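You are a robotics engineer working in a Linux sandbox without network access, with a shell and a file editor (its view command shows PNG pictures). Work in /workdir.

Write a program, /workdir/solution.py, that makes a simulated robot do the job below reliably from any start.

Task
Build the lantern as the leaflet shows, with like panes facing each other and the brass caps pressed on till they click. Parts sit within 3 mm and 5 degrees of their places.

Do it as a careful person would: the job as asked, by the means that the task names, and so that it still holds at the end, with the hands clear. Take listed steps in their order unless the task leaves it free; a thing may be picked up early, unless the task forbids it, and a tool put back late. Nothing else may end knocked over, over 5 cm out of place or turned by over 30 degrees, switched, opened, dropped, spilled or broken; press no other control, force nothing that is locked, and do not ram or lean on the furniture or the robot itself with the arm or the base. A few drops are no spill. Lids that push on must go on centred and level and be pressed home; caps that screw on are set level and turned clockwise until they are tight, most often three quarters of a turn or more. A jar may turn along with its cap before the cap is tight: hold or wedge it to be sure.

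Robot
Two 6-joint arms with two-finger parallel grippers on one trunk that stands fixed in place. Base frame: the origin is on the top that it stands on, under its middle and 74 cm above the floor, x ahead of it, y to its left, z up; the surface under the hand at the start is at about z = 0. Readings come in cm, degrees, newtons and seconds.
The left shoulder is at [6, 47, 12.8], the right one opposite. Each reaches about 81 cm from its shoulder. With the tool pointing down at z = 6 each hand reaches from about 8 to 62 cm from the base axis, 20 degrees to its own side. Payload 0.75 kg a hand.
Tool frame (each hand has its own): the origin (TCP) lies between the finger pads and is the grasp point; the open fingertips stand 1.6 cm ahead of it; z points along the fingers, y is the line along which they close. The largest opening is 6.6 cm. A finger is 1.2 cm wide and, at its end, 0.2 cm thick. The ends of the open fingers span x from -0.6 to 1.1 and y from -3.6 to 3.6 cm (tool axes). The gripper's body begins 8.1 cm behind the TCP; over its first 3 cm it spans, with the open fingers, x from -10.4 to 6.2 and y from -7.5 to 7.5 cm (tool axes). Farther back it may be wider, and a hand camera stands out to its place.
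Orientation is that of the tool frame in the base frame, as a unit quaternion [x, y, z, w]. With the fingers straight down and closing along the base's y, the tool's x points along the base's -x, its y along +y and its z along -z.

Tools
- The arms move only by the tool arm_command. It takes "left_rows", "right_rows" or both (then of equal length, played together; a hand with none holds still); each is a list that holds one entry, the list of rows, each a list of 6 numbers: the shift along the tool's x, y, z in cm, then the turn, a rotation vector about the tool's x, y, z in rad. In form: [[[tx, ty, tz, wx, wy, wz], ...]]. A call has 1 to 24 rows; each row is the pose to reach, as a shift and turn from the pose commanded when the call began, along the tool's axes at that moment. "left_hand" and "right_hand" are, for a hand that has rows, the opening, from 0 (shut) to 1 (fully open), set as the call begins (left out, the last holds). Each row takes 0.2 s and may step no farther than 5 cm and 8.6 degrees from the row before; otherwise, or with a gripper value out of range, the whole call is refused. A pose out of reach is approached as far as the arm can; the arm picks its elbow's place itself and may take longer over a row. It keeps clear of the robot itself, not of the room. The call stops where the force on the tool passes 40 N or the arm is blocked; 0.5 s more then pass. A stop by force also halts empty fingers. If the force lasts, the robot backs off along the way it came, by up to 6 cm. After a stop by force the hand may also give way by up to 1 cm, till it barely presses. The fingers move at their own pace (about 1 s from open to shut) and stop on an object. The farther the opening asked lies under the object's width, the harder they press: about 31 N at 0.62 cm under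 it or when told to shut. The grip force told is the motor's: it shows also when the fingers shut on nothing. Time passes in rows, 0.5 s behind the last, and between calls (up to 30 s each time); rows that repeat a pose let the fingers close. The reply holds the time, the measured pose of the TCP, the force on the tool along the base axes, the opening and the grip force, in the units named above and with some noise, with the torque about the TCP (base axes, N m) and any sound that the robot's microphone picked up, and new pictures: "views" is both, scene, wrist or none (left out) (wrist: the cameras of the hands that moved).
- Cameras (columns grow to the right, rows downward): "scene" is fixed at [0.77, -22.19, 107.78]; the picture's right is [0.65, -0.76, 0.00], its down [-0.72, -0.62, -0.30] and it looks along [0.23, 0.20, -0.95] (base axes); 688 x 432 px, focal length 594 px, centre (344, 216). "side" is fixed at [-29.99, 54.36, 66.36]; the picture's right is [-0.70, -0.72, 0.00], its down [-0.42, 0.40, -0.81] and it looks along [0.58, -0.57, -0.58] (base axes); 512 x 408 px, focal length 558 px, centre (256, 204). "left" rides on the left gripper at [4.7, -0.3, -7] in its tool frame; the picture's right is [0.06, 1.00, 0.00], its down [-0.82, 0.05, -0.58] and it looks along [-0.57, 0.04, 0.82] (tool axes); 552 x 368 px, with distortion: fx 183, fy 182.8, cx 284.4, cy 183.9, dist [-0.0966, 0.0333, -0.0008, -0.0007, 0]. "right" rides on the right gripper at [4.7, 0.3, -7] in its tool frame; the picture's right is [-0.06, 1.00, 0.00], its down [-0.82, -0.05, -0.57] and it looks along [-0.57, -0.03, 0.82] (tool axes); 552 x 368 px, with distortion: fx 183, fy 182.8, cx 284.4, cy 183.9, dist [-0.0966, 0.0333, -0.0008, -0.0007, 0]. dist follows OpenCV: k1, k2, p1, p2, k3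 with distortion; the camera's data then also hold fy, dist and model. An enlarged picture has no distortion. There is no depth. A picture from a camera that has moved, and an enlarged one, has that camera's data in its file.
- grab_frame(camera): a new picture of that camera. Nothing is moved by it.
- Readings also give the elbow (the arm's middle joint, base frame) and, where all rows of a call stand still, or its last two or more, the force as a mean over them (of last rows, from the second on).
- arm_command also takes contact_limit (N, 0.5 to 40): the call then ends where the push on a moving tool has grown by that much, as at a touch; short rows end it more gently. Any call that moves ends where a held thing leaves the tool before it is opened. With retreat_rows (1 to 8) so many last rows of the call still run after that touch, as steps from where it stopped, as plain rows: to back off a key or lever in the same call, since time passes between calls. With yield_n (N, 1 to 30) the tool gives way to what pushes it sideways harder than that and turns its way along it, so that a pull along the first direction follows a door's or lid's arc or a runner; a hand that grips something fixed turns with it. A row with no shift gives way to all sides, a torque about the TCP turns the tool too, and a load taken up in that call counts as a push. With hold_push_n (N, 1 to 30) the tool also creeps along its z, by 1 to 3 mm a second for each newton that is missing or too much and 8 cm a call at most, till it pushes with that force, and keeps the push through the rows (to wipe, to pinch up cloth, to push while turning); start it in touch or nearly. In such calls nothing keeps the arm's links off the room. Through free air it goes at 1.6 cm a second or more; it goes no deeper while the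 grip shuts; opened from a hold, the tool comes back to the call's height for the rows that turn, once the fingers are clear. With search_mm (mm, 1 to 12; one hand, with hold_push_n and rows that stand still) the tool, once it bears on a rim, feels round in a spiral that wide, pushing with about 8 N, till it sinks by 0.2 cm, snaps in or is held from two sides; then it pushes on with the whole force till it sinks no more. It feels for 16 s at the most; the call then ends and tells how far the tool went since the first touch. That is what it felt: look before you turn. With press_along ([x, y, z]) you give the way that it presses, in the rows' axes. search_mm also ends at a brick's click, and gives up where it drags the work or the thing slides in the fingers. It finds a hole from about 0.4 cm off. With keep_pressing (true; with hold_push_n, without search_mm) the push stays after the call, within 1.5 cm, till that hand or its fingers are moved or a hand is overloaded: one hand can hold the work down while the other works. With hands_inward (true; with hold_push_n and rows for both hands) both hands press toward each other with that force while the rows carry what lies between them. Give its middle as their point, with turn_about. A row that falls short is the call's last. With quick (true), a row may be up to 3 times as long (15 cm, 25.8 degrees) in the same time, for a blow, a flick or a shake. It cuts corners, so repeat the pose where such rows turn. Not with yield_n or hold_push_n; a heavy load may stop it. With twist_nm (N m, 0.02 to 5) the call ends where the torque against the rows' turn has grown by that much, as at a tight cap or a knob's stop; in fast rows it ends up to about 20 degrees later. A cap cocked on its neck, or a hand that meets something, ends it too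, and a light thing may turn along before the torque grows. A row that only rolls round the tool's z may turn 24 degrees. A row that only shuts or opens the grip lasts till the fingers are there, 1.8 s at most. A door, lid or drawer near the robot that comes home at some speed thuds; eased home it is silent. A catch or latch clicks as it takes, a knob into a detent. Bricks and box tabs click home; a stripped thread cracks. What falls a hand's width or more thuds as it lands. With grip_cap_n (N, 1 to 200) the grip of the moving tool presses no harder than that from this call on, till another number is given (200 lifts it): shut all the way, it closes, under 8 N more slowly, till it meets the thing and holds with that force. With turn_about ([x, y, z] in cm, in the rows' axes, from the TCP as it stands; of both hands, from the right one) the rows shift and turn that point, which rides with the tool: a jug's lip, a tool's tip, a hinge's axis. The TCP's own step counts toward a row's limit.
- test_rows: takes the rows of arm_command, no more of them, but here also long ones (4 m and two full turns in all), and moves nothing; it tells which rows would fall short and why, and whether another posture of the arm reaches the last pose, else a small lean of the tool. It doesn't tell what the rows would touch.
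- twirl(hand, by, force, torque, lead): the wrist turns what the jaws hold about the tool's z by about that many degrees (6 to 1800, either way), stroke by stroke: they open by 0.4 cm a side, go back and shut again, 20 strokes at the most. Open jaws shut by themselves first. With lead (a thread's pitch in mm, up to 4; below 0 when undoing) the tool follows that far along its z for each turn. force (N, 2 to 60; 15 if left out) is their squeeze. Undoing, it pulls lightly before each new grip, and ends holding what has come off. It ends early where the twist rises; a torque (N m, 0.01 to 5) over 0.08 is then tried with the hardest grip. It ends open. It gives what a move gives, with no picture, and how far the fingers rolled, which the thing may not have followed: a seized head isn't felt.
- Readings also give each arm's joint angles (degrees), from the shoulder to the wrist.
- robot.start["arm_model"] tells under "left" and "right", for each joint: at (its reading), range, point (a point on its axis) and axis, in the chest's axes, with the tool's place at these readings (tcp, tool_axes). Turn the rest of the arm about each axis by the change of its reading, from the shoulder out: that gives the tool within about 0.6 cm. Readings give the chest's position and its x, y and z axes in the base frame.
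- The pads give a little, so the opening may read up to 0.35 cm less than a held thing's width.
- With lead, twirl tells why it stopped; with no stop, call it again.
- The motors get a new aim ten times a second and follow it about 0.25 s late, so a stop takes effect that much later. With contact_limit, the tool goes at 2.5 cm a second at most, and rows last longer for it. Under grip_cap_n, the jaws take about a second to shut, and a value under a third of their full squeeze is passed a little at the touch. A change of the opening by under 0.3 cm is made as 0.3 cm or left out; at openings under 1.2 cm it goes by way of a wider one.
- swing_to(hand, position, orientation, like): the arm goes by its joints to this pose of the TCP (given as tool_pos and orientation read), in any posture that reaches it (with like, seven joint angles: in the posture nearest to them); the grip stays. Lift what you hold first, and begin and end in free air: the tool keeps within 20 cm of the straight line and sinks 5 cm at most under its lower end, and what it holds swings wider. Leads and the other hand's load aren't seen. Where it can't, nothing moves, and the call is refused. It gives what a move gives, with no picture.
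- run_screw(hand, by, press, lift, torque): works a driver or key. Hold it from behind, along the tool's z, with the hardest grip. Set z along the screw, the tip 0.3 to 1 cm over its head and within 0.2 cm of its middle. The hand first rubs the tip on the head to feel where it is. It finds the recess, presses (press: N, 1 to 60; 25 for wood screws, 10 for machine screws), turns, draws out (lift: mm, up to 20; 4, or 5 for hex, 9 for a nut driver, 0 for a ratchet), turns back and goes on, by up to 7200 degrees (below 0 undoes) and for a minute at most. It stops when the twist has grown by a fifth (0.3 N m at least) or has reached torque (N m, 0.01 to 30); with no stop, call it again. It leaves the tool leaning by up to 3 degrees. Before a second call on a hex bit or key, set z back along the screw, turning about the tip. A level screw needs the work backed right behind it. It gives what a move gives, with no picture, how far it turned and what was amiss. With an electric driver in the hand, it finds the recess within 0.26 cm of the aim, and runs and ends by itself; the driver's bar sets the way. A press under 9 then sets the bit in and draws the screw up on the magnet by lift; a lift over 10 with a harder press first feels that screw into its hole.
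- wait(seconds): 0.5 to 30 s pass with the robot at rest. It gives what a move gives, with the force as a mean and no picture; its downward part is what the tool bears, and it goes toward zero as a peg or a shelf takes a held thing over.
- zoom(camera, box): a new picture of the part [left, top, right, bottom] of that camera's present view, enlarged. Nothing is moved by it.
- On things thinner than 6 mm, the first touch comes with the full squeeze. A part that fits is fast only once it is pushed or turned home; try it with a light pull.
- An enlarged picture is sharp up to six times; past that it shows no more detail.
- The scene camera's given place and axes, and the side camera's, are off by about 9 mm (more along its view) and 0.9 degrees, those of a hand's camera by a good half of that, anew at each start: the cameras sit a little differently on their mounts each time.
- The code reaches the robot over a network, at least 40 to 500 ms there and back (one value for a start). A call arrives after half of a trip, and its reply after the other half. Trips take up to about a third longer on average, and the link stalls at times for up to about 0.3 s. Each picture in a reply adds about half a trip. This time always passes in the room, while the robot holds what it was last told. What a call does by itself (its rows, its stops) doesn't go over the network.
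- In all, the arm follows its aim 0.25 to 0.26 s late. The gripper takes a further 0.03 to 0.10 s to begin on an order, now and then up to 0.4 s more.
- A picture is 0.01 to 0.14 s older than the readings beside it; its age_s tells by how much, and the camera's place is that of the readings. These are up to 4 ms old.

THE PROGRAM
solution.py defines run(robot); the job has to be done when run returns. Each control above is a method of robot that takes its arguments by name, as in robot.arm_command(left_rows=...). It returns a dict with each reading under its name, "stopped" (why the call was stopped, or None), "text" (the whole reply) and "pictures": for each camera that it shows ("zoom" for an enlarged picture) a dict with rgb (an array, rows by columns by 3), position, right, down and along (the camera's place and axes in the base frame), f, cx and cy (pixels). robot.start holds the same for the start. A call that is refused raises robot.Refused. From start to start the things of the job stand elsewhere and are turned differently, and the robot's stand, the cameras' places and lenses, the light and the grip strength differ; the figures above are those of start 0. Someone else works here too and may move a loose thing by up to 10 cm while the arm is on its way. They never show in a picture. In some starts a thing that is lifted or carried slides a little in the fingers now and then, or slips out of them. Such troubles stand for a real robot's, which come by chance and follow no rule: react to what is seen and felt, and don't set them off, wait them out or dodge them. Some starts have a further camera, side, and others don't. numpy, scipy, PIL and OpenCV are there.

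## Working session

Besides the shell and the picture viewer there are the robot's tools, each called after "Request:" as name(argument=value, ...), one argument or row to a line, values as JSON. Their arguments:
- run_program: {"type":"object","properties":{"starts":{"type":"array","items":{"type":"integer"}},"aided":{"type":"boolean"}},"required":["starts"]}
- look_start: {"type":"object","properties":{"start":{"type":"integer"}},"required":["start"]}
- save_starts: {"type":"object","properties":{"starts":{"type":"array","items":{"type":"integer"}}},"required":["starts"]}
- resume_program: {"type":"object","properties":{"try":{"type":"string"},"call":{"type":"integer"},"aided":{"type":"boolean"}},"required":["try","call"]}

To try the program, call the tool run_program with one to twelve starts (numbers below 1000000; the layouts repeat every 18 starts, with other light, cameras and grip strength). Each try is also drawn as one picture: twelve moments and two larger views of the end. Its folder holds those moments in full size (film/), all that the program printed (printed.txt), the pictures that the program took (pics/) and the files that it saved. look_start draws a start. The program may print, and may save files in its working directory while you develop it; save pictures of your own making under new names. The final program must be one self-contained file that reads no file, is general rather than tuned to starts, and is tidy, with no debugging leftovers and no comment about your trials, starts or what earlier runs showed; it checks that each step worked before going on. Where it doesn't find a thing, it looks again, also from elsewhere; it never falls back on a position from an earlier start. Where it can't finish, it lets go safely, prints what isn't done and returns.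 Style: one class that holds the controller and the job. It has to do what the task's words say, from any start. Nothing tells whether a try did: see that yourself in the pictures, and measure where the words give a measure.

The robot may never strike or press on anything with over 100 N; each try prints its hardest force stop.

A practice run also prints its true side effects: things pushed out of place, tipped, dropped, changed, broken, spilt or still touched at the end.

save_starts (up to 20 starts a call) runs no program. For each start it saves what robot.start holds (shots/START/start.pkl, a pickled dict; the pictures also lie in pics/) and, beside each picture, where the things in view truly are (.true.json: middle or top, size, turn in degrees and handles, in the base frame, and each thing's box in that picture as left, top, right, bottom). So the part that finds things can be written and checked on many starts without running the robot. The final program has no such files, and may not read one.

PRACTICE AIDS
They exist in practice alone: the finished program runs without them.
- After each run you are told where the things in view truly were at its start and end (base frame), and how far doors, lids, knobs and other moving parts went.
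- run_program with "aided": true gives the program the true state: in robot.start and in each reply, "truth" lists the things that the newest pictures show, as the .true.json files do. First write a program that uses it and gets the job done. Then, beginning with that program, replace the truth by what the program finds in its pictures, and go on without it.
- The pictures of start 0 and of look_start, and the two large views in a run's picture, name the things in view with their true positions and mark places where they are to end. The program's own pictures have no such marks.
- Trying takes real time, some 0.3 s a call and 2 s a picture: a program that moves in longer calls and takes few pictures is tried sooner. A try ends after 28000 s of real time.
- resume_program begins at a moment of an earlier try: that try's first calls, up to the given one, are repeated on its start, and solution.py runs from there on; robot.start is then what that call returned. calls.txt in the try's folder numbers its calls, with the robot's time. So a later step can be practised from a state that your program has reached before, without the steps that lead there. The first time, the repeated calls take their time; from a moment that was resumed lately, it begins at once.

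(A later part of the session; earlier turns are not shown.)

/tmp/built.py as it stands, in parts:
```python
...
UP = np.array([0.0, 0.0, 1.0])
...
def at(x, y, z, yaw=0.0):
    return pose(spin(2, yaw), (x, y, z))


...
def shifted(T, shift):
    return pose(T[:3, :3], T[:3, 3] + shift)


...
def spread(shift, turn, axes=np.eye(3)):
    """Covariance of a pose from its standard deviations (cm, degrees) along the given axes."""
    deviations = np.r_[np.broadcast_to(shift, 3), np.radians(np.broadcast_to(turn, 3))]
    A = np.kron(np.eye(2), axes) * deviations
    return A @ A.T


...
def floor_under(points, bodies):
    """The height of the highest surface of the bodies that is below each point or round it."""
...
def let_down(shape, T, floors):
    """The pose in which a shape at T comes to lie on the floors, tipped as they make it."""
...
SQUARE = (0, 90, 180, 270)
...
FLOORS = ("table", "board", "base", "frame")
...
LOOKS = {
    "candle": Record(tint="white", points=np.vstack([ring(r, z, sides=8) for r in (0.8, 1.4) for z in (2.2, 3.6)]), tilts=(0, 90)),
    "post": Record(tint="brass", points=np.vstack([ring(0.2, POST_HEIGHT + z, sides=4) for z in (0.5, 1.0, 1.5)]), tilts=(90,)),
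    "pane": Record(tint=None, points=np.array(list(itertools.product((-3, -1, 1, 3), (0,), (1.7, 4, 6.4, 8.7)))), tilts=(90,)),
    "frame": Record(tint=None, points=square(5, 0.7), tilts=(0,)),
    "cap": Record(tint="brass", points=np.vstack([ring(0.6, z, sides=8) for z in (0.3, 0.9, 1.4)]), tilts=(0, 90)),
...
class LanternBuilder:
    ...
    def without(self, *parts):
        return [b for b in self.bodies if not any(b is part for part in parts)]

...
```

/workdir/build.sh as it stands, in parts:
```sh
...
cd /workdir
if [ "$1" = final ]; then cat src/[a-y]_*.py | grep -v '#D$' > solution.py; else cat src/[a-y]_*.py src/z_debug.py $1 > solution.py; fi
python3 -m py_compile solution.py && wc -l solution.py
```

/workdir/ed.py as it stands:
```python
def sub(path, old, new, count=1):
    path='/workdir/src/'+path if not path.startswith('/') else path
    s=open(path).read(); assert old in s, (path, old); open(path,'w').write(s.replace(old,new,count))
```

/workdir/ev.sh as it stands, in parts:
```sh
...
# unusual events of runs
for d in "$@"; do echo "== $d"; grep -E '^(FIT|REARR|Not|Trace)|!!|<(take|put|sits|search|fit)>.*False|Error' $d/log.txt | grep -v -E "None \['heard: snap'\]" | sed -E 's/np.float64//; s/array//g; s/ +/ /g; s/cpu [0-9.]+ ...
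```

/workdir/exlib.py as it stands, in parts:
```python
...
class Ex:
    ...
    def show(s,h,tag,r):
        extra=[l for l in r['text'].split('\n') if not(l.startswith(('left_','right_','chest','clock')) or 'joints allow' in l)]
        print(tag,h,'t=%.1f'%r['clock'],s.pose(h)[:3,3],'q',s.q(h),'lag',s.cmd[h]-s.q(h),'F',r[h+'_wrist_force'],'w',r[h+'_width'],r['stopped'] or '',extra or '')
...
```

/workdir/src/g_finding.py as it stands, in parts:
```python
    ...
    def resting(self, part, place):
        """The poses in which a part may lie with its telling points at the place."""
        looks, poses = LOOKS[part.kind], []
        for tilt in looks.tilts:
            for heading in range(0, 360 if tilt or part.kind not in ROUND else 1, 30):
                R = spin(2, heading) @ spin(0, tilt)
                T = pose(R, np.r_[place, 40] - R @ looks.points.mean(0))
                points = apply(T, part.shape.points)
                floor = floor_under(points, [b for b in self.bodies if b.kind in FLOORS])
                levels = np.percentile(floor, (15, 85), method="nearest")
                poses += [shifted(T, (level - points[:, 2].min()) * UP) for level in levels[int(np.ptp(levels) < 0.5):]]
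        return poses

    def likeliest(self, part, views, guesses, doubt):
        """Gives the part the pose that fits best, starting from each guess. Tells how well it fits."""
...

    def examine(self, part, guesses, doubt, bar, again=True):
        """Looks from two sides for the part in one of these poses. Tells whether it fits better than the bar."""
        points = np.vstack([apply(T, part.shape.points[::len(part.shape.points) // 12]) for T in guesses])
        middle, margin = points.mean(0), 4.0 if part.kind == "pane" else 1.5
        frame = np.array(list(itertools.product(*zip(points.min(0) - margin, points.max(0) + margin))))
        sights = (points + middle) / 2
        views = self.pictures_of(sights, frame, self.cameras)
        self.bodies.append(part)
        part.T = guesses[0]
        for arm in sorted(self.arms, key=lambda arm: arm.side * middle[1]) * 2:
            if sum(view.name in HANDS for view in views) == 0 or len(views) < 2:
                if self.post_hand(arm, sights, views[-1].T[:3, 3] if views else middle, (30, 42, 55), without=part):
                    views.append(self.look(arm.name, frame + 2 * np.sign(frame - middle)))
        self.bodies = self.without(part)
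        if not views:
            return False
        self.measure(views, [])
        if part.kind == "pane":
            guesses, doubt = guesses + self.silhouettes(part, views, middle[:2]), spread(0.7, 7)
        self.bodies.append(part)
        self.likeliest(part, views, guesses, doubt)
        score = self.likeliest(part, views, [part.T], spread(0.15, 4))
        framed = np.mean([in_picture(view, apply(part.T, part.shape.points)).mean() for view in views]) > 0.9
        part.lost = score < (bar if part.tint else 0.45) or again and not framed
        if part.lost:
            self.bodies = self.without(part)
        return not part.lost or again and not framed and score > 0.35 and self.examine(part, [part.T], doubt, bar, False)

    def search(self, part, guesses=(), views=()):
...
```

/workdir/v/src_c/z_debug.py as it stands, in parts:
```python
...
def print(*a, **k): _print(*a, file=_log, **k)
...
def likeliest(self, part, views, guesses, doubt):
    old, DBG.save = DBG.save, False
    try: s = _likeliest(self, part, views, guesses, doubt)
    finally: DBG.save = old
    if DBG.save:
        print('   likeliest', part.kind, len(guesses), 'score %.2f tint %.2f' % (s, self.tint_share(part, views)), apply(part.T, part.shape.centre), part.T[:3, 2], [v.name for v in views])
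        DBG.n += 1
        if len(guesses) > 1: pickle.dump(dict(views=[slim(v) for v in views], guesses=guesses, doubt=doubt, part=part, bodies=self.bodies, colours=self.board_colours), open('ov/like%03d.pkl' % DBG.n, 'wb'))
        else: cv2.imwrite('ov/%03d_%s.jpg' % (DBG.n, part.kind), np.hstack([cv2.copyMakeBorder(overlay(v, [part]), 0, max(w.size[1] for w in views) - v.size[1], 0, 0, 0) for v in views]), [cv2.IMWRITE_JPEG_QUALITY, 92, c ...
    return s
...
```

```bash
cd /workdir; rm -rf v/src_d; cp -r src v/src_d; cat > /tmp/e1.py <<'EOF'
from ed import sub
sub('g_finding.py','''        looks, poses = LOOKS[part.kind], []
''','''        looks, poses = LOOKS[part.kind], []
        floors = [b for b in self.bodies if b.kind in FLOORS]
''')
sub('g_finding.py','''                floor = floor_under(points, [b for b in self.bodies if b.kind in FLOORS])
                levels = np.percentile(floor, (15, 85), method="nearest")
                poses += [shifted(T, (level - points[:, 2].min()) * UP) for level in levels[int(np.ptp(levels) < 0.5):]]
''','''                levels = np.percentile(floor_under(points, floors), (15, 85), method="nearest")
                poses += [shifted(T, (level - points[:, 2].min()) * UP) for level in levels[int(np.ptp(levels) < 0.5):]]
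                if part.kind == "post" and np.ptp(levels) >= 0.5:
                    poses[-2:] = [let_down(part.shape, poses[-1], floors)]
''')
sub('g_finding.py','''    def examine(self''','''    def find_grooves(self, post, views):
        """Of a post's four turns about its axis, gives it the one whose grooves the pictures show."""
        def evidence(T):
            self.likeliest(post, views, [T], spread(0.02, 0.3))
            print("   grooves %.2f %d %.1f" % (post.match, post.count, (post.match - 0.3) * post.count), T[:3, 0])  #D
            return (post.match - 0.3) * post.count

        post.T = max([post.T @ at(0, 0, 0, yaw) for yaw in SQUARE], key=evidence)

    def examine(self''')
sub('g_finding.py','''        part.lost = score < (bar if part.tint else 0.45) or again and not framed
        if part.lost:
            self.bodies = self.without(part)
        return not part.lost or again and not framed and score > 0.35 and self.examine(part, [part.T], doubt, bar, False)
''','''        again = again and (not framed or part.kind == "post" and len(guesses) > 1)
        part.lost = again or score < (bar if part.tint else 0.45)
        if part.lost:
            self.bodies = self.without(part)
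        elif part.kind == "post":
            self.find_grooves(part, views)
        return not part.lost or again and score > 0.35 and self.examine(part, [part.T], doubt, bar, False)
''')
sub('z_debug.py',"        if len(guesses) > 1: pickle","        if len(guesses) > 1 or part.kind == 'post' and doubt[0, 0] > 0.01: pickle")
sub('z_debug.py',"        else: cv2.imwrite('ov/%03d_%s","        if len(guesses) == 1 and doubt[0, 0] > 0.01: cv2.imwrite('ov/%03d_%s")
EOF
python3 /tmp/e1.py; echo "dict(what='stand_posts',show='post',drops=[(-4,-5,0,10,0,0),None,(1.0,0,-1,0,15,0),None,(4,-2,0,0,-10,0),None,(-5,-9,3,0,0,0)])" > v/cfg; ./build.sh x11.py
```

```text
2164 solution.py
```

Request:
resume_program(
  try="036_start216",
  call=131,
  aided=true,
)

```text
start 216: the program ran to its end; ended at 1349 s after 504 calls; force stops 1, the hardest at 40 N; side effects: none; picture: runs/039_start216/film.png
truly, at the start (base frame, cm): battery candle middle [31.7, 11.2, 4.4], turned 170.0 degrees; grooved post middle [37.0, 33.0, 8.8], turned -90.0 degrees; grooved post middle [37.0, 26.5, 8.8], turned -90.0 degrees; grooved post middle [37.0, 20.0, 8.8], turned -90.0 degrees; grooved post middle [37.0, 13.5, 8.8], turned -90.0 degrees; orange resin pane middle [36.0, -19.5, 6.6], turned 0.0 degrees; teal resin pane middle [36.0, -25.7, 6.6], turned 0.0 degrees; orange resin pane middle [36.0, -31.9, 6.6], turned 0.0 degrees; teal resin pane middle [36.0, -38.1, 6.6], turned 0.0 degrees; lantern top frame middle [23.0, 25.0, 3.0], turned -90.0 degrees; lantern lid middle [26.1, -19.9, 3.5], turned -175.0 degrees; brass cap middle [22.2, -40.4, 2.4], turned -150.0 degrees; brass cap middle [41.3, -44.7, 1.0], turned 62.0 degrees; brass cap middle [39.1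, 6.7, 2.4], turned 16.0 degrees; brass cap middle [40.9, -2.8, 2.4], turned 50.0 degrees; lantern base middle [28.5, -3.0, 2.9], turned -90.0 degrees
truly, at the end (base frame, cm): battery candle middle [28.5, -3.1, 5.5], turned -5.0 degrees; grooved post middle [33.5, 2.0, 9.8], turned -179.0 degrees; grooved post middle [23.5, -8.0, 9.8], turned 0.0 degrees; grooved post middle [33.5, -8.0, 9.8], turned 90.0 degrees; grooved post middle [45.1, 14.0, 6.2], turned -90.0 degrees; orange resin pane middle [36.0, -19.5, 6.6], turned 0.0 degrees; teal resin pane middle [36.0, -25.7, 6.6], turned 0.0 degrees; orange resin pane middle [36.0, -31.9, 6.6], turned 0.0 degrees; teal resin pane middle [36.0, -38.1, 6.6], turned 0.0 degrees; lantern top frame middle [23.0, 25.0, 3.0], turned -90.0 degrees; lantern lid middle [26.1, -19.9, 3.5], turned -175.0 degrees; brass cap middle [22.2, -40.4, 2.4], turned -150.0 degrees; brass cap middle [41.3, -44.7, 1.0], turned 62.0 degrees; brass cap middle [39.1, 6.7, 2.4], turned 16.0 degrees; brass cap middle [10.5, -20.8, 1.0], turned -134.0 degrees; red t-shirt middle [56.8, 37.7, 3.1], its own corners (two of the hem, then the upper outer ends) [[64.5, 38.4, 0.1], [57.3, 37.4, 0.1], [51.7, 47.8, 0.1], [62.2, 30.2, 0.1]], the middle of its top edge [48.3, 40.1, 0.5], 20% lying open
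False
[([33.5, 2.0, 9.8], -179.0, 0), ([23.5, -8.0, 9.8], 0.0, 0), ([33.5, -8.0, 9.8], 90.0, 0), ([45.1, 14.0, 6.2], -90.0, 53)]
[] snaps 0 cpu 194
```

```bash
cd /workdir; grep -v -E "settle|<travel>|post_hand" runs/039_start216/log.txt | sed -E 's/np.float64//; s/array//g; s/ +/ /g' | grep -v -E "^ \[[0-9]+\] t=" | cut -c1-150 | head -150
```

```text
RESUMED 036_start216 131
ROOM lid [ -2.41 -16.92 1.34] 0.1
ROOM cap [10.63 9.72 1.44] 1.25
STATE 131 t=0
FIT post [ 8.5 23. 3.2] ('left', (1.31), ([ 0. , 0.47, -0.88]), ([-0. , 0.88, 0.47]))
 truth post [ 8.5 23. 8.8] yaw -90.0 tilt 0 | est [ 8.53 23.01 8.8 ] yaw -0.6 tilt 0.1
 inspect post 0.60 0.46
 shut 2.07
 <take> t=0..355 cpu 0.7 -> True
INJECT [ 4.53 19.56 6.41]
 likeliest post 1 score -0.00 tint 0.00 [ 9.32 23.51 8.62] [-0. -0. 1.] ['left', 'right']
 likeliest post 1 score 0.09 tint 0.00 [10.24 24.85 8.53] [-0.03 -0.19 0.98] ['left', 'right']
 <examine> t=363..377 cpu 2.1 -> False
 likeliest post 12 score 0.85 tint 0.81 [ 4.5 12.13 3.61] [-0.01 -0.98 0.2 ] ['scene', 'side', 'left']
 likeliest post 1 score 0.84 tint 0.81 [ 4.5 12.13 3.61] [-0.01 -0.98 0.2 ] ['scene', 'side', 'left']
 likeliest post 1 score 0.86 tint 0.81 [ 4.51 12.14 3.6 ] [-0.01 -0.98 0.2 ] ['scene', 'side', 'left']
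 likeliest post 1 score 0.86 tint 0.81 [ 4.51 12.15 3.6 ] [-0.01 -0.98 0.2 ] ['scene', 'side', 'left']
 likeliest post 1 score 0.86 tint 0.81 [ 4.51 12.15 3.6 ] [-0.01 -0.98 0.2 ] ['scene', 'side', 'left']
 grooves 0.61 331 103.7 [ 1. -0.01 0. ]
 likeliest post 1 score 0.72 tint 0.81 [ 4.51 12.14 3.6 ] [-0.01 -0.98 0.2 ] ['scene', 'side', 'left']
 grooves 0.47 465 81.0 [0. 0.2 0.98]
 likeliest post 1 score 0.66 tint 0.81 [ 4.5 12.14 3.6 ] [-0.01 -0.98 0.2 ] ['scene', 'side', 'left']
 grooves 0.41 592 67.8 [-1. 0.01 -0. ]
 likeliest post 1 score 0.73 tint 0.81 [ 4.5 12.14 3.6 ] [-0.01 -0.98 0.2 ] ['scene', 'side', 'left']
 grooves 0.49 459 85.7 [-0. -0.2 -0.98]
 <examine> t=408..408 cpu 2.6 -> True
 <examine> t=394..408 cpu 6.5 -> True
 <search> t=363..408 cpu 11.2 -> True
FIT post [ 4.55 17.63 2.47] ('right', (1.18), ([-0. , -0.62, -0.79]), ([-0. , -0.79, 0.62]))
 truth post [ 4.5 12.1 3.6] yaw -90.0 tilt 78 | est [ 4.49 12.17 3.59] yaw -0.5 tilt 78.4
 inspect post 0.72 0.92
 shut 2.11
 <take> t=408..436 cpu 0.8 -> True
 truth post [ 5.2 -5. 13.3] yaw 90.0 tilt 0 | est [ 5.16 -5.02 13.41] yaw 179.7 tilt 0.3
 truth post [ 4.9 -5. 11.9] yaw 90.0 tilt 0 | est [ 4.96 -5.03 11.97] yaw 179.8 tilt 0.2
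 entered [-0.02 0.04 -0.99] [1.3 1.4 5.4]
 truth post [ 5. -4.9 9.8] yaw 90.0 tilt 0 | est [ 5.01 -5.02 9.7 ] yaw 179.9 tilt 1.5
 down [ 0.02 -0.14 -0.11] [3.2 0. 9.1]
 <put> t=438..471 cpu 4.6 -> True
 truth post [ 5. -5. 9.8] yaw 90.0 tilt 0 | est [ 4.99 -5.04 9.84] yaw 179.9 tilt 0.1
 sits post 0.65 [-0. -0.03 0.03 -0.08 -0.08 0.01]
 <sits> t=479..479 cpu 1.4 -> True
 <fit> t=0..479 cpu 19.2 -> True
ROOM lid [ -2.41 -16.92 1.34] 0.1
ROOM cap [10.63 9.72 1.44] 1.25
STATE 198 t=479
FIT post [ 8.5 16.5 3.2] ('left', (0.2), ([-0.26, 0. , -0.97]), ([ 0.97, -0. , -0.26]))
 truth post [ 8.5 16.5 8.8] yaw -90.0 tilt 0 | est [ 8.51 16.52 8.79] yaw -0.2 tilt 0.1
 inspect post 0.75 0.92
 shut 2.11
 <take> t=479..501 cpu 0.8 -> True
INJECT [ 7.49 16.34 5.37]
 likeliest post 1 score -0.02 tint 0.00 [ 8.87 16.85 8.34] [-0.02 -0.05 1. ] ['side', 'left']
 likeliest post 1 score -0.03 tint 0.00 [ 8.83 16.72 8.19] [ 0. -0.02 1. ] ['side', 'left']
 <examine> t=509..512 cpu 1.7 -> False
 likeliest post 12 score 0.26 tint 0.48 [27.91 44.5 0.93] [-0.31 -0.95 0.06] ['side', 'left']
 likeliest post 1 score 0.25 tint 0.32 [27.91 44.88 2.44] [-0.31 -0.93 -0.19] ['side', 'left']
 <examine> t=526..535 cpu 2.7 -> False
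 likeliest post 12 score 0.30 tint 0.00 [-6.87 20.04 4.52] [ 1. 0.01 -0. ] ['scene', 'side', 'left']
 likeliest post 1 score 0.29 tint 0.00 [-6.88 20.04 4.52] [ 1. 0.01 -0.01] ['scene', 'side', 'left']
 <examine> t=535..545 cpu 4.4 -> False
 likeliest post 12 score 0.29 tint 0.32 [24.72 44.77 1.63] [ 0.04 -0.99 -0.11] ['side', 'left']
 likeliest post 1 score 0.33 tint 0.32 [24.78 44.73 1.57] [ 0.03 -0.99 -0.1 ] ['side', 'left']
 <examine> t=599..604 cpu 2.4 -> False
 likeliest post 12 score 0.14 tint 0.00 [28.34 32.2 1.62] [-0.76 -0.65 0.05] ['side', 'left']
 likeliest post 1 score 0.10 tint 0.00 [27.56 33.32 1.88] [-0.61 -0.79 0.01] ['side', 'left']
 <examine> t=604..609 cpu 2.3 -> False
 likeliest post 12 score 0.18 tint 0.00 [-7.14 20.97 6.48] [ 0.09 0.92 -0.37] ['scene', 'side', 'left']
 likeliest post 1 score 0.18 tint 0.00 [-7.67 20.76 5.9 ] [ 0.17 0.95 -0.25] ['scene', 'side', 'left']
 <examine> t=609..617 cpu 4.3 -> False
 likeliest post 12 score 0.20 tint 0.05 [-11.18 27.83 3.12] [ 0. -0.99 0.17] ['scene', 'side', 'left']
 likeliest post 1 score 0.23 tint 0.00 [-11.19 27.82 3.08] [-0.01 -0.99 0.16] ['scene', 'side', 'left']
 <examine> t=617..624 cpu 3.7 -> False
 likeliest post 12 score 0.21 tint 0.00 [32.89 39.57 1.74] [-0.88 -0.47 -0.1 ] ['side', 'left']
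 likeliest post 1 score 0.19 tint 0.00 [32.92 39.41 2.22] [-0.88 -0.44 -0.18] ['side', 'left']
 <examine> t=681..686 cpu 2.6 -> False
 likeliest post 12 score 0.28 tint 0.00 [-5.66 35.01 4.81] [-0.92 -0.36 0.14] ['scene', 'side', 'left']
 likeliest post 1 score 0.29 tint 0.00 [-5.67 35. 4.82] [-0.92 -0.35 0.14] ['scene', 'side', 'left']
 <examine> t=686..695 cpu 4.2 -> False
 likeliest post 12 score 0.22 tint 0.08 [-6.06 35.09 4.58] [ 0.98 -0.13 0.12] ['scene', 'side', 'left']
 likeliest post 1 score 0.40 tint 0.08 [-6.13 35.05 4.8 ] [ 0.99 -0.13 0.05] ['scene', 'side', 'left']
 likeliest post 1 score 0.31 tint 0.00 [-5.69 35.06 4.79] [ 0.99 -0.13 0.05] ['scene', 'side', 'left']
 likeliest post 1 score 0.32 tint 0.00 [-5.69 35.06 4.79] [ 0.99 -0.12 0.05] ['scene', 'side', 'left']
 <examine> t=702..702 cpu 2.1 -> False
 <examine> t=695..702 cpu 5.8 -> False
 likeliest post 12 score 0.21 tint 0.03 [-7.5 29.9 5.11] [-0.02 -1. -0.04] ['scene', 'side', 'left']
 likeliest post 1 score 0.20 tint 0.03 [-7.5 29.89 5.12] [-0.02 -1. -0.04] ['scene', 'side', 'left']
 <examine> t=702..713 cpu 4.0 -> False
 likeliest post 12 score 0.29 tint 0.00 [-13.47 17.37 3.64] [-0.01 0.96 0.26] ['scene', 'side', 'left']
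 likeliest post 1 score 0.21 tint 0.00 [-13.44 17.54 2.6 ] [-0.01 0.91 0.41] ['scene', 'side', 'left']
 <examine> t=713..713 cpu 3.7 -> False
 <search> t=509..713 cpu 55.9 -> False
 <fit> t=479..713 cpu 56.8 -> False
STATE 306 t=713
FIT post [ 8.5 29.5 3.2] ('left', (0.2), ([-0.26, 0. , -0.97]), ([ 0.97, -0. , -0.26]))
 truth post [ 8.5 29.5 8.8] yaw -90.0 tilt 0 | est [ 8.48 29.49 8.79] yaw -0.1 tilt 0.1
 inspect post 0.76 0.77
 shut 2.11
 <take> t=713..738 cpu 0.8 -> True
 truth post [-5. -5.3 12.7] yaw -1.0 tilt 1 | est [-4.95 -5.29 12.74] yaw 89.0 tilt 0.7
 truth post [-5. -5. 12.1] yaw 0.0 tilt 0 | est [-4.97 -4.98 12.18] yaw 89.7 tilt 0.4
 entered [ 0.03 0.06 -0.95] [ 6.5 -23. 3.3]
 truth post [-5. -5. 9.8] yaw 0.0 tilt 1 | est [-5. -5.07 9.89] yaw 90.0 tilt 0.7
 down [-0.01 -0. 0.07] [-2.9 9.8 0.7]
 <put> t=740..770 cpu 5.4 -> True
 truth post [-5. -5. 9.8] yaw 0.0 tilt 0 | est [-5.02 -5.02 9.84] yaw 89.8 tilt 0.0
 sits post 0.64 [-0.02 -0.01 0.03 -0. -0.02 -0.12]
 <sits> t=778..778 cpu 1.0 -> True
 <fit> t=713..778 cpu 7.3 -> True
ROOM lid [ -2.41 -16.92 1.34] 0.1
ROOM cap [10.63 9.72 1.44] 1.25
STATE 340 t=778
FIT post [ 8.5 36. 3.2] ('left', (0.19), ([ 0.26, 0. , -0.97]), ([-0.97, 0. , -0.26]))
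 truth post [ 8.5 36. 8.8] yaw -90.0 tilt 0 | est [ 8.58 36.02 8.8 ] yaw -0.1 tilt 0.3
 inspect post 0.69 0.92
 shut 2.11
 <take> t=778..795 cpu 0.6 -> True
INJECT [13.89 33.79 6.48]
 likeliest post 1 score -0.02 tint 0.00 [ 8.49 35.1 8.82] [0.07 0.13 0.99] ['scene', 'side', 'left']
 likeliest post 1 score -0.02 tint 0.00 [ 8.36 35.08 8.8 ] [0.11 0.14 0.98] ['scene', 'side', 'left']
 <examine> t=803..808 cpu 1.6 -> False
 likeliest post 12 score 0.33 tint 0.48 [29.57 43.53 1.55] [-0.63 -0.78 -0.05] ['side', 'left']
 likeliest post 1 score 0.33 tint 0.48 [29.56 43.55 1.57] [-0.62 -0.78 -0.05] ['side', 'left']
 <examine> t=816..826 cpu 2.9 -> False
 likeliest post 12 score 0.62 tint 0.27 [ 6.99 34.66 3.95] [-1. -0.03 0. ] ['scene', 'side', 'left']
 likeliest post 1 score 0.67 tint 0.38 [ 6.9 34.07 4.17] [-1. 0.04 -0.02] ['scene', 'side', 'left']
 likeliest post 1 score 0.95 tint 0.78 [ 6.85 33.74 4.32] [-1. -0.03 0. ] ['scene', 'side', 'left']
 likeliest post 1 score 0.95 tint 0.78 [ 6.85 33.74 4.32] [-1. -0.03 0. ] ['scene', 'side', 'left']
 likeliest post 1 score 0.95 tint 0.78 [ 6.85 33.74 4.32] [-1. -0.03 0. ] ['scene', 'side', 'left']
 grooves 0.71 712 292.6 [ 0.03 -1. -0. ]
 likeliest post 1 score 0.95 tint 0.78 [ 6.85 33.74 4.31] [-1. -0.03 0. ] ['scene', 'side', 'left']
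 grooves 0.72 931 390.2 [ 0. -0. 1.]
 likeliest post 1 score 0.90 tint 0.78 [ 6.85 33.73 4.3 ] [-1. -0.03 0. ] ['scene', 'side', 'left']
 grooves 0.67 820 300.1 [-0.03 1. 0. ]
 likeliest post 1 score 0.87 tint 0.78 [ 6.85 33.73 4.31] [-1. -0.03 0. ] ['scene', 'side', 'left']
 grooves 0.64 604 202.4 [-0. 0. -1.]
 <examine> t=833..840 cpu 4.0 -> True
 <examine> t=826..840 cpu 8.3 -> True
 <search> t=803..840 cpu 15.5 -> True
FIT post [12.45 33.9 4.31] None
REARRANGE post [12.45 33.9 4.31] [ 8.5 16.5 3.2] [0. 0. 1.] left 1.18 [-0.72 0. -0.69]
 truth post [ 6.8 33.7 4.3] yaw -88.0 tilt 90 | est [ 6.85 33.75 4.3 ] yaw -89.3 tilt 90.0
 inspect post 0.56 0.92
 shut 2.07
 <take> t=840..862 cpu 0.8 -> True
 truth post [ 8.6 16.3 12.6] yaw 0.0 tilt 1 | est [ 8.62 16.25 12.68] yaw 90.7 tilt 0.9
 truth post [ 8.5 16.2 12.5] yaw 0.0 tilt 2 | est [ 8.51 16.13 12.56] yaw 90.4 tilt 2.1
 entered [-0.78 -0.96 0.19] [-4.6 0.7 14.5]
 truth post [ 8.3 16.6 11.6] yaw 0.0 tilt 5 | est [ 8.33 16.56 11.68] yaw 89.7 tilt 4.8
 entered [-0.37 -0.45 -0.19] [-2.9 -2.4 18. ]
```

View /workdir/runs/039_start216/film.png

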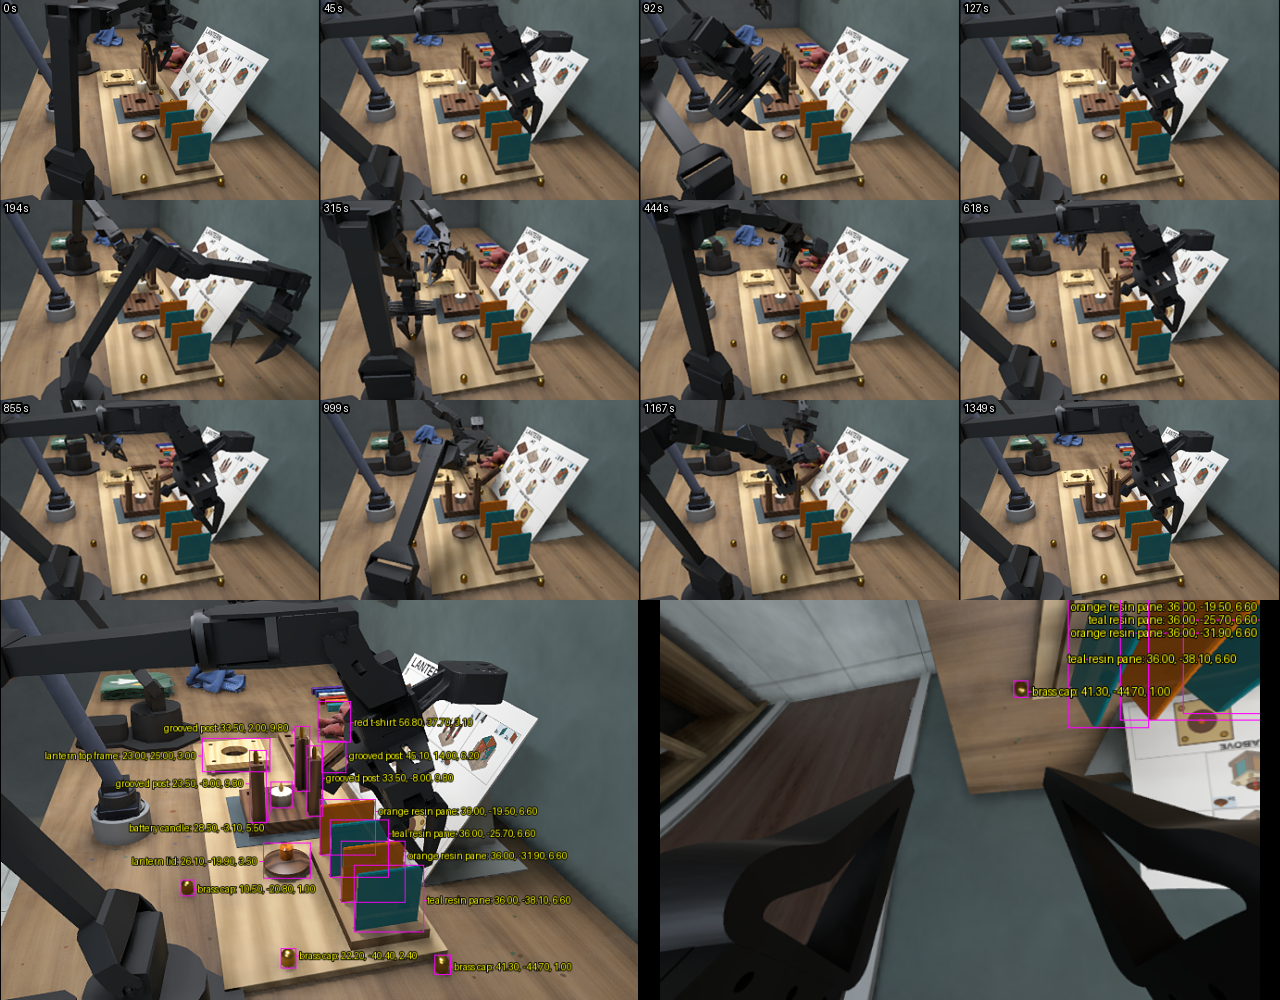

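```bash
cd /workdir; grep -v -E "<travel>|post_hand|likeliest|examine" runs/039_start216/log.txt | sed -E 's/np.float64//; s/array//g; s/ +/ /g' | awk '/REARRANGE post/{f=1} f' | grep -v -E "^ \[[0-9]+\] t=[0-9]+ [^|]*\| $" | cut -c1-190 | head -90
```

```text
REARRANGE post [12.45 33.9 4.31] [ 8.5 16.5 3.2] [0. 0. 1.] left 1.18 [-0.72 0. -0.69]
 [118] t=854 left 0.69/526 d0.14 | post 0.56/112 [-0. 0.02 -0. 0.01 -0.13 0.09]
 truth post [ 6.8 33.7 4.3] yaw -88.0 tilt 90 | est [ 6.85 33.75 4.3 ] yaw -89.3 tilt 90.0
 inspect post 0.56 0.92
 <settle> t=854..857 cpu 0.0 -> 0.05429709029468187
 <settle> t=857..860 cpu 0.0 -> 0.04987376631664633
 shut 2.07
 <take> t=840..862 cpu 0.8 -> True
 [119] t=880 left 0.64/397 d0.07 right 0.63/604 d0.04 side 0.67/571 d0.31 | post 0.68/653 [-0.1 0.35 0.1 2.23 0.34 0.33]
 truth post [ 8.6 16.3 12.6] yaw 0.0 tilt 1 | est [ 8.62 16.25 12.68] yaw 90.7 tilt 0.9
 <settle> t=880..886 cpu 0.0 -> 1.0041645220468596
 <settle> t=886..889 cpu 0.0 -> 1.062532432412567
 [120] t=889 left 0.63/388 d0.08 right 0.63/613 d0.05 side 0.67/580 d0.36 | post 0.69/632 [-0.04 0.56 0.02 3.97 0.31 -0.08]
 truth post [ 8.5 16.2 12.5] yaw 0.0 tilt 2 | est [ 8.51 16.13 12.56] yaw 90.4 tilt 2.1
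 <settle> t=889..898 cpu 0.1 -> 0.7908971430732522
 entered [-0.78 -0.96 0.19] [-4.6 0.7 14.5]
 <settle> t=902..904 cpu 0.0 -> 0.506681199673934
 [121] t=904 left 0.66/296 d0.10 right 0.62/621 d0.06 side 0.68/586 d0.36 | post 0.66/600 [-0.14 0.83 0.18 5.84 1.06 -0.33]
 truth post [ 8.3 16.6 11.6] yaw 0.0 tilt 5 | est [ 8.33 16.56 11.68] yaw 89.7 tilt 4.8
 <settle> t=904..912 cpu 0.1 -> 0.5565779280070655
 entered [-0.37 -0.45 -0.19] [-2.9 -2.4 18. ]
 <settle> t=916..918 cpu 0.0 -> 0.94175530682519
 [122] t=918 left 0.62/282 d0.07 right 0.65/639 d0.06 side 0.67/573 d0.34 | post 0.63/540 [-0. 0.59 0.35 4.95 0.2 0.76]
 truth post [ 8.8 17. 10.7] yaw 0.0 tilt 7 | est [ 8.81 17.03 10.64] yaw 91.3 tilt 6.7
 <settle> t=918..927 cpu 0.1 -> 0.8750706070741031
 entered [ 0.67 -0.08 -0.13] [ 2.9 -2.8 15.8]
 <settle> t=930..933 cpu 0.0 -> 0.8021303001565939
 [123] t=933 left 0.63/279 d0.08 right 0.62/636 d0.06 side 0.68/560 d0.50 | post 0.59/548 [ 0.07 1.1 0.11 8. -0.71 0.83]
 truth post [ 9. 17.1 10.7] yaw 0.0 tilt 11 | est [ 9. 17.18 10.49] yaw 91.2 tilt 9.0
 <settle> t=933..942 cpu 0.1 -> 0.7298768062921784
 entered [ 0.79 -0.16 -0.26] [ 2.3 -1.9 15.1]
 <settle> t=945..948 cpu 0.0 -> 0.8852722549321972
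 [124] t=948 left 0.71/308 d0.05 right 0.64/628 d0.06 side 0.69/546 d0.47 | post 0.65/540 [ 0.02 1.06 0.25 8.4 -0.13 0.02]
 truth post [ 8.8 17.2 10.5] yaw 0.0 tilt 11 | est [ 8.86 17.31 10.32] yaw 90.8 tilt 10.3
 <settle> t=948..957 cpu 0.1 -> 1.1359101928592645
 entered [1. 0.89 0.38] [-7. 12.3 36.2]
 <settle> t=961..964 cpu 0.0 -> 0.7124594930961201
 [125] t=964 left 0.63/310 d0.10 right 0.65/615 d0.06 side 0.65/527 d0.42 | post 0.61/541 [ 0.02 0.7 0.16 5.37 -0.43 -0.18]
 truth post [ 8.7 17.2 10.9] yaw -1.0 tilt 7 | est [ 8.71 17.2 10.77] yaw 90.5 tilt 6.2
 <settle> t=964..973 cpu 0.1 -> 1.4610433391159454
 !! t=976 stopped in row 10 (left hand): the force on the tool passed its limit at 40 N (the readings are from after the stop); the commanded pose is now the measured one ['stopped in row 10
 entered [0.91 0.79 2.13] [-2.9 -0.9 3. ]
 <put> t=864..978 cpu 10.3 -> False
 [126] t=990 left 0.63/214 d0.08 right 0.76/521 d0.11 side 0.65/359 d0.11 | post 0.72/753 [-0.22 -0.11 0.02 0.06 -1.54 -0.39]
 truth post [ 7. 33.7 6.9] yaw -89.0 tilt 92 | est [ 7. 33.82 6.92] yaw -165.2 tilt 91.9
 <settle> t=990..994 cpu 0.0 -> 0.10973316736925387
 <settle> t=994..995 cpu 0.0 -> 0.04238473115727352
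 [127] t=995 left 0.63/212 d0.08 right 0.73/520 d0.11 side 0.66/356 d0.08 | post 0.71/766 [-0.02 0.02 -0. -0.07 0.02 -0.03]
 truth post [ 6.8 33.7 6.6] yaw -89.0 tilt 89 | est [ 6.83 33.78 6.57] yaw -5.6 tilt 89.6
 <settle> t=995..1002 cpu 0.1 -> 0.05270474217065194
 entered [ 0.01 -0.01 -0.87] [ 2.8 -1.3 5.3]
 [128] t=1006 left 0.57/200 d0.08 right 0.74/420 d0.08 scene 0.69/286 d0.29 | post 0.72/564 [ 0.05 0.02 -0.02 -0.34 -0.11 -0.05]
 truth post [ 6.9 33.7 4.3] yaw -89.0 tilt 90 | est [ 6.91 33.83 4.3 ] yaw 151.1 tilt 90.2
 down [0.06 0.05 0.01] [ 2. -1. 8.7]
 <put> t=978..1006 cpu 4.6 -> True
 grooves 0.68 535 203.9 [-0. -0. 1.]
 grooves 0.64 520 177.3 [-0.02 1. 0. ]
 grooves 0.60 389 117.1 [ 0. 0. -1.]
 grooves 0.67 404 148.6 [ 0.02 -1. -0. ]
 <search> t=1014..1020 cpu 3.0 -> True
FIT post [12.49 33.86 4.32] None
REARRANGE post [12.49 33.86 4.32] [ 8.5 16.5 3.2] [0. 0. 1.] left 1.64 [-0.8 0. -0.6]
 [136] t=1039 left 0.66/602 d0.11 | post 0.62/162 [ 0.03 0.01 0. 0.03 -0.02 0.25]
 truth post [ 6.9 33.7 4.3] yaw -89.0 tilt 90 | est [ 6.92 33.73 4.32] yaw -97.3 tilt 90.0
 inspect post 0.62 0.62
 <settle> t=1039..1041 cpu 0.0 -> 0.07812414118083846
 <settle> t=1041..1047 cpu 0.0 -> 0.03800576350405339
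 shut 2.11
 <take> t=1020..1049 cpu 0.9 -> True
 [137] t=1073 left 0.64/897 d0.16 right 0.66/739 d0.05 side 0.66/631 d0.45 | post 0.65/613 [-0.13 0.11 -0.12 -0.22 0.45 -0.39]
 truth post [ 8.7 16.6 11.6] yaw 0.0 tilt 0 | est [ 8.64 16.63 11.67] yaw 89.4 tilt 0.4
 <settle> t=1073..1077 cpu 0.0 -> 0.06344616485595815
 <settle> t=1077..1078 cpu 0.0 -> 0.09280092365690766
 [138] t=1078 left 0.65/910 d0.18 right 0.66/766 d0.07 side 0.65/632 d0.58 | post 0.65/632 [-0.04 0.02 -0.09 0.37 0.02 -0.3 ]
 truth post [ 8.4 16.5 10.9] yaw 0.0 tilt 0 | est [ 8.4 16.52 11.05] yaw 89.5 tilt 0.4
 <settle> t=1078..1082 cpu 0.0 -> 0.0651008663939204
 entered [ 0.03 0.06 -1.05] [ 1.3 -0.2 3.9]
 [139] t=1085 left 0.63/888 d0.18 right 0.66/755 d0.08 side 0.66/633 d0.56 | post 0.66/570 [ 0.04 0.01 0.06 -0.2 -0.15 0.11]
 truth post [ 8.6 16.5 8.8] yaw 1.0 tilt 0 | est [ 8.58 16.5 8.84] yaw 90.5 tilt 0.2
 down [ 0.08 -0.02 0.04] [0.6 0.1 6.3]
 <put> t=1051..1085 cpu 5.3 -> True
 [140] t=1094 left 0.59/819 d0.19 right 0.61/560 d0.04 side 0.65/634 d0.48 | post 0.61/437 [ 0.08 -0.02 0.03 -0.04 -0.05 0.94]
 truth post [ 8.6 16.5 8.8] yaw 1.0 tilt 0 | est [ 8.57 16.48 8.83] yaw 90.9 tilt 0.1
 sits post 0.61 [ 0.08 -0.02 0.03 -0.04 -0.05 0.94]
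 <sits> t=1094..1094 cpu 1.2 -> True
FIT post [ 8.58 16.48 3.23] ('left', (0.19), ([ 0.26, 0. , -0.97]), ([-0.97, 0. , -0.26]))
 [141] t=1114 left 0.60/490 d0.07 | post 0.72/90 [ 0. -0.02 -0. -0.04 0.03 -0.01]
 truth post [ 8.6 16.5 8.8] yaw 1.0 tilt 0 | est [ 8.58 16.47 8.83] yaw 90.9 tilt 0.1
 inspect post 0.72 0.92
 <settle> t=1114..1116 cpu 0.0 -> 0.1030607503566274
```

```bash
cd /workdir; for f in runs/036_*/log.txt runs/021_*/log.txt runs/018_*/log.txt; do grep -B1 "entered" $f | grep settle | awk '{print $NF}'; done | python3 -c "
import sys,numpy as np
a=np.loadtxt(sys.stdin); print(len(a),np.percentile(a,[50,90,99]),np.sort(a)[-12:].round(2))"; grep -B6 -A3 "<sits>.*False" runs/036_start209/log.txt runs/036_start212/log.txt | cut -c1-330; grep -h "   sits" runs/036_*/log.txt | awk '{gsub(/[\[\]]/," "); print $2,$3,$4,$5,$6,$7,$8,$9}' | python3 -c "
import sys,numpy as np,collections
d=collections.defaultdict(list)
for l in sys.stdin:
    w=l.split(); d[w[0]].append(list(map(float,w[1:])))
np.set_printoptions(precision=2,suppress=True,linewidth=200)
for k,v in d.items():
    v=np.array(v); print(k,len(v),'match',np.percentile(v[:,0],[0,10,50]),'xy',np.percentile(np.hypot(v[:,1],v[:,2]),[50,90,100]),'z',np.percentile(v[:,3],[0,10,50,90,100]))"
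```

```text
508 [0.05573554 0.10620956 0.23880764] [0.18 0.19 0.19 0.2  0.2  0.23 0.24 0.24 0.28 0.28 0.29 0.3 ]
runs/036_start209/log.txt-      truth pane [5.  0.1 9.4] yaw 90.0 tilt 0 | est [5.02 0.08 9.46] yaw 89.9 tilt 0.5
runs/036_start209/log.txt-   down [-0.02  0.05  0.06] [ 4.7  3.8 12.7]
runs/036_start209/log.txt-  <put> t=555..582 cpu 5.3 -> True
runs/036_start209/log.txt-  [106] t=589 left 0.64/1027 d0.06 right 0.67/877 d0.14 | pane 0.61/74 [-0.02  0.01  0.35  0.04 -0.13  0.59] base 0.60/181 [-0.04  0.01  0.    0.    0.    0.01] post 0.68/240 [ 0.    0.   -0.01  0.01  0.04 -0.44] post 0.67/207 [-0.01  0.   -0.01 -0.05 -0.05 -0.42]
runs/036_start209/log.txt-      truth pane [4.9 0.  9.4] yaw 90.0 tilt 0 | est [4.96 0.04 9.74] yaw 90.5 tilt 0.1
runs/036_start209/log.txt-   sits pane 0.61 [-0.02  0.01  0.34  0.04 -0.13  0.34]
runs/036_start209/log.txt:  <sits> t=589..589 cpu 1.1 -> False
runs/036_start209/log.txt-  <post_hand> t=589..595 cpu 0.8 -> True
runs/036_start209/log.txt-  [107] t=595 scene 0.76/592 d0.63 side 0.62/831 d0.62 right 0.66/1221 d0.19 | 
runs/036_start209/log.txt-   likeliest pane 1 score 0.87 tint 0.58 [5.11 0.03 9.26] [-0.03 -0.    1.  ] ['scene', 'side', 'right']
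--
runs/036_start212/log.txt-      truth pane [ 0.1 -4.8  9.4] yaw 0.0 tilt 1 | est [-0.   -4.82  9.33] yaw -0.3 tilt 0.1
runs/036_start212/log.txt-   down [-0.01  0.04 -0.08] [ 4.2 10.1 16.2]
runs/036_start212/log.txt-  <put> t=821..852 cpu 4.7 -> True
runs/036_start212/log.txt-  [97] t=859 left 0.68/1018 d0.18 right 0.64/878 d0.06 | pane 0.69/132 [0.01 0.04 0.37 0.46 0.05 0.04] base 0.64/57 [ 0.01  0.   -0.   -0.   -0.    0.12] post 0.72/269 [ 0.01 -0.03  0.    0.31 -0.   -0.16] post 0.71/188 [-0.01 -0.02 -0.    0.24 -0.09 -0.25]
runs/036_start212/log.txt-      truth pane [ 0.1 -4.9  9.4] yaw 0.0 tilt 0 | est [ 0.02 -4.87  9.77] yaw -0.3 tilt 0.5
runs/036_start212/log.txt-   sits pane 0.69 [ 0.02  0.11  0.37  0.46  0.05 -0.14]
runs/036_start212/log.txt:  <sits> t=859..859 cpu 1.2 -> False
runs/036_start212/log.txt-  <post_hand> t=859..865 cpu 0.6 -> True
runs/036_start212/log.txt-  <post_hand> t=865..869 cpu 0.5 -> True
runs/036_start212/log.txt-  [98] t=869 right 0.65/1057 d0.09 left 0.60/1037 d0.18 | 
candle 13 match [0.26 0.72 0.79] xy [0.05 0.08 0.36] z [-0.08 -0.07 -0.05 -0.03  0.6 ]
post 54 match [0.6  0.65 0.69] xy [0.03 0.06 0.1 ] z [-0.03  0.02  0.04  0.06  0.13]
pane 46 match [0.47 0.59 0.7 ] xy [0.02 0.06 0.12] z [-0.2  -0.17 -0.1   0.    0.37]
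frame 11 match [0.67 0.71 0.76] xy [0.05 0.08 0.09] z [0.02 0.03 0.05 0.08 0.09]
lid 10 match [0.58 0.62 0.65] xy [0.06 0.06 0.07] z [-0.13 -0.1  -0.08 -0.08 -0.08]
cap 13 match [0.58 0.62 0.68] xy [0.1  0.17 0.22] z [-0.06  0.05  0.14  0.2   0.22]
```

```bash
cd /workdir; grep -B12 -A22 "passed its limit" runs/036_start215/log.txt | sed -E 's/np.float64//; s/array//g; s/ +/ /g' | cut -c1-210; grep -B10 -A3 "<take>.*False" runs/036_start219/log.txt | sed -E 's/np.float64//; s/array//g; s/ +/ /g' | cut -c1-200
```

```text
 press 9 [ 5.03 4.96 16.22] [-5.2 7.4 8.6]
 <press> t=1147..1149 cpu 0.0 -> None
 <put> t=1118..1149 cpu 4.0 -> True
 <fit> t=1101..1153 cpu 8.7 -> True
STATE 615 t=1153
FIT cap [-14.53 -19.97 0.98] ('right', (2.93), ([-0. , -0.72, -0.69]), ([-0. , -0.69, 0.72]))
 <travel> t=1153..1173 cpu 1.5 -> True
 [136] t=1173 right 0.58/329 d0.20 | cap 0.70/36 [-0.19 0.13 -0.03 -0.04 0.3 -0.26]
 truth cap [-15.5 -20. 0.9] yaw -89.0 tilt 89 | est [-15.71 -19.9 0.92] yaw -86.4 tilt 91.1
 inspect cap 0.70 0.92
 <settle> t=1173..1175 cpu 0.0 -> 0.07716251880318267
 <settle> t=1175..1178 cpu 0.0 -> 0.23820604538302503
 !! t=1179 stopped in row 1 (right hand): the force on the tool passed its limit at 50 N (the readings are from after the stop); the commanded pose is now the measured one ['stopped in row 1 (right hand): the f
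 shut 3.51
 <take> t=1153..1182 cpu 2.1 -> False
 <post_hand> t=1182..1185 cpu 0.7 -> True
 [137] t=1185 scene 0.79/204 d0.10 right 0.61/213 d0.10 | 
 likeliest cap 1 score 0.98 tint 0.94 [-15.49 -20.11 0.87] [-1. -0.05 -0.01] ['scene', 'right']
 likeliest cap 1 score 0.99 tint 0.94 [-15.47 -20.1 0.85] [-1. -0.04 -0. ] ['scene', 'right']
 <examine> t=1182..1185 cpu 1.6 -> True
 <search> t=1182..1185 cpu 1.6 -> True
FIT cap [-14.48 -20.07 0.85] ('right', (3.34), ([ 0. , -0.87, -0.5 ]), ([-0. , 0.5 , -0.87]))
 <travel> t=1185..1195 cpu 0.2 -> True
 [140] t=1195 right 0.79/202 d0.03 | cap 0.72/35 [ 0. -0.01 -0. 0.01 -0.11 -0.3 ]
 truth cap [-15.5 -20.1 0.9] yaw -89.0 tilt 89 | est [-15.47 -20.11 0.84] yaw -88.1 tilt 90.2
 inspect cap 0.72 0.84
 <settle> t=1195..1197 cpu 0.0 -> 0.04814561285944215
 <settle> t=1197..1200 cpu 0.0 -> 0.16743969600077377
 shut 1.7
 <take> t=1185..1202 cpu 0.6 -> True
 <travel> t=1204..1213 cpu 0.9 -> True
 <post_hand> t=1213..1219 cpu 0.5 -> True
 [141] t=1219 left 0.74/316 d0.08 right 0.72/453 d0.06 | cap 0.72/99 [-0. -0.04 0.05 0.26 -0.43 -0.07] base 0.00/0 [0. 0. 0. 0. 0. 0.] frame 0.76/396 [-0.01 0.02 -0. -0.11 0.11 0.05] post 0.81/48 [ 0.01 0. -0. 
 truth cap [-4.8 -5.1 19.5] yaw 70.0 tilt 2 | est [-4.79 -5.16 19.54] yaw 104.3 tilt 0.8
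 <settle> t=1219..1221 cpu 0.0 -> 0.06881353410587202
 truth frame [33.5 -7.9 15.4] yaw 90.0 tilt 0 | est [ 0.03 0.09 15.45] yaw -180.0 tilt 0.3
 sits frame 0.74 [-0.03 0.08 0.04 -0.01 0.25 0.05]
 <sits> t=734..734 cpu 1.8 -> True
 <fit> t=680..734 cpu 8.8 -> True
STATE 438 t=734
FIT cap [13.87 -8.97 1.29] ('right', (1.0), ([ 0., -0., -1.]), ([-0.69, 0.72, -0. ]))
 <travel> t=734..771 cpu 1.6 -> True
 [108] t=771 right 0.49/293 d0.07 | cap 0.04/19 [-0.35 0.1 -0.01 -0.1 -0.32 0.01]
 truth cap [21.8 -8.3 2.4] yaw 104.0 tilt 0 | est [13.5 -8.87 2.28] yaw 0.6 tilt 0.7
 inspect cap 0.04 0.00
 <take> t=734..771 cpu 2.0 -> False
 <post_hand> t=771..778 cpu 1.1 -> True
 [109] t=778 side 0.70/397 d0.20 right 0.55/704 d0.16 | 
 likeliest cap 1 score 0.14 tint 0.00 [14.26 -9.24 2.18] [-0.01 0.01 1. ] ['side', 'right']
```

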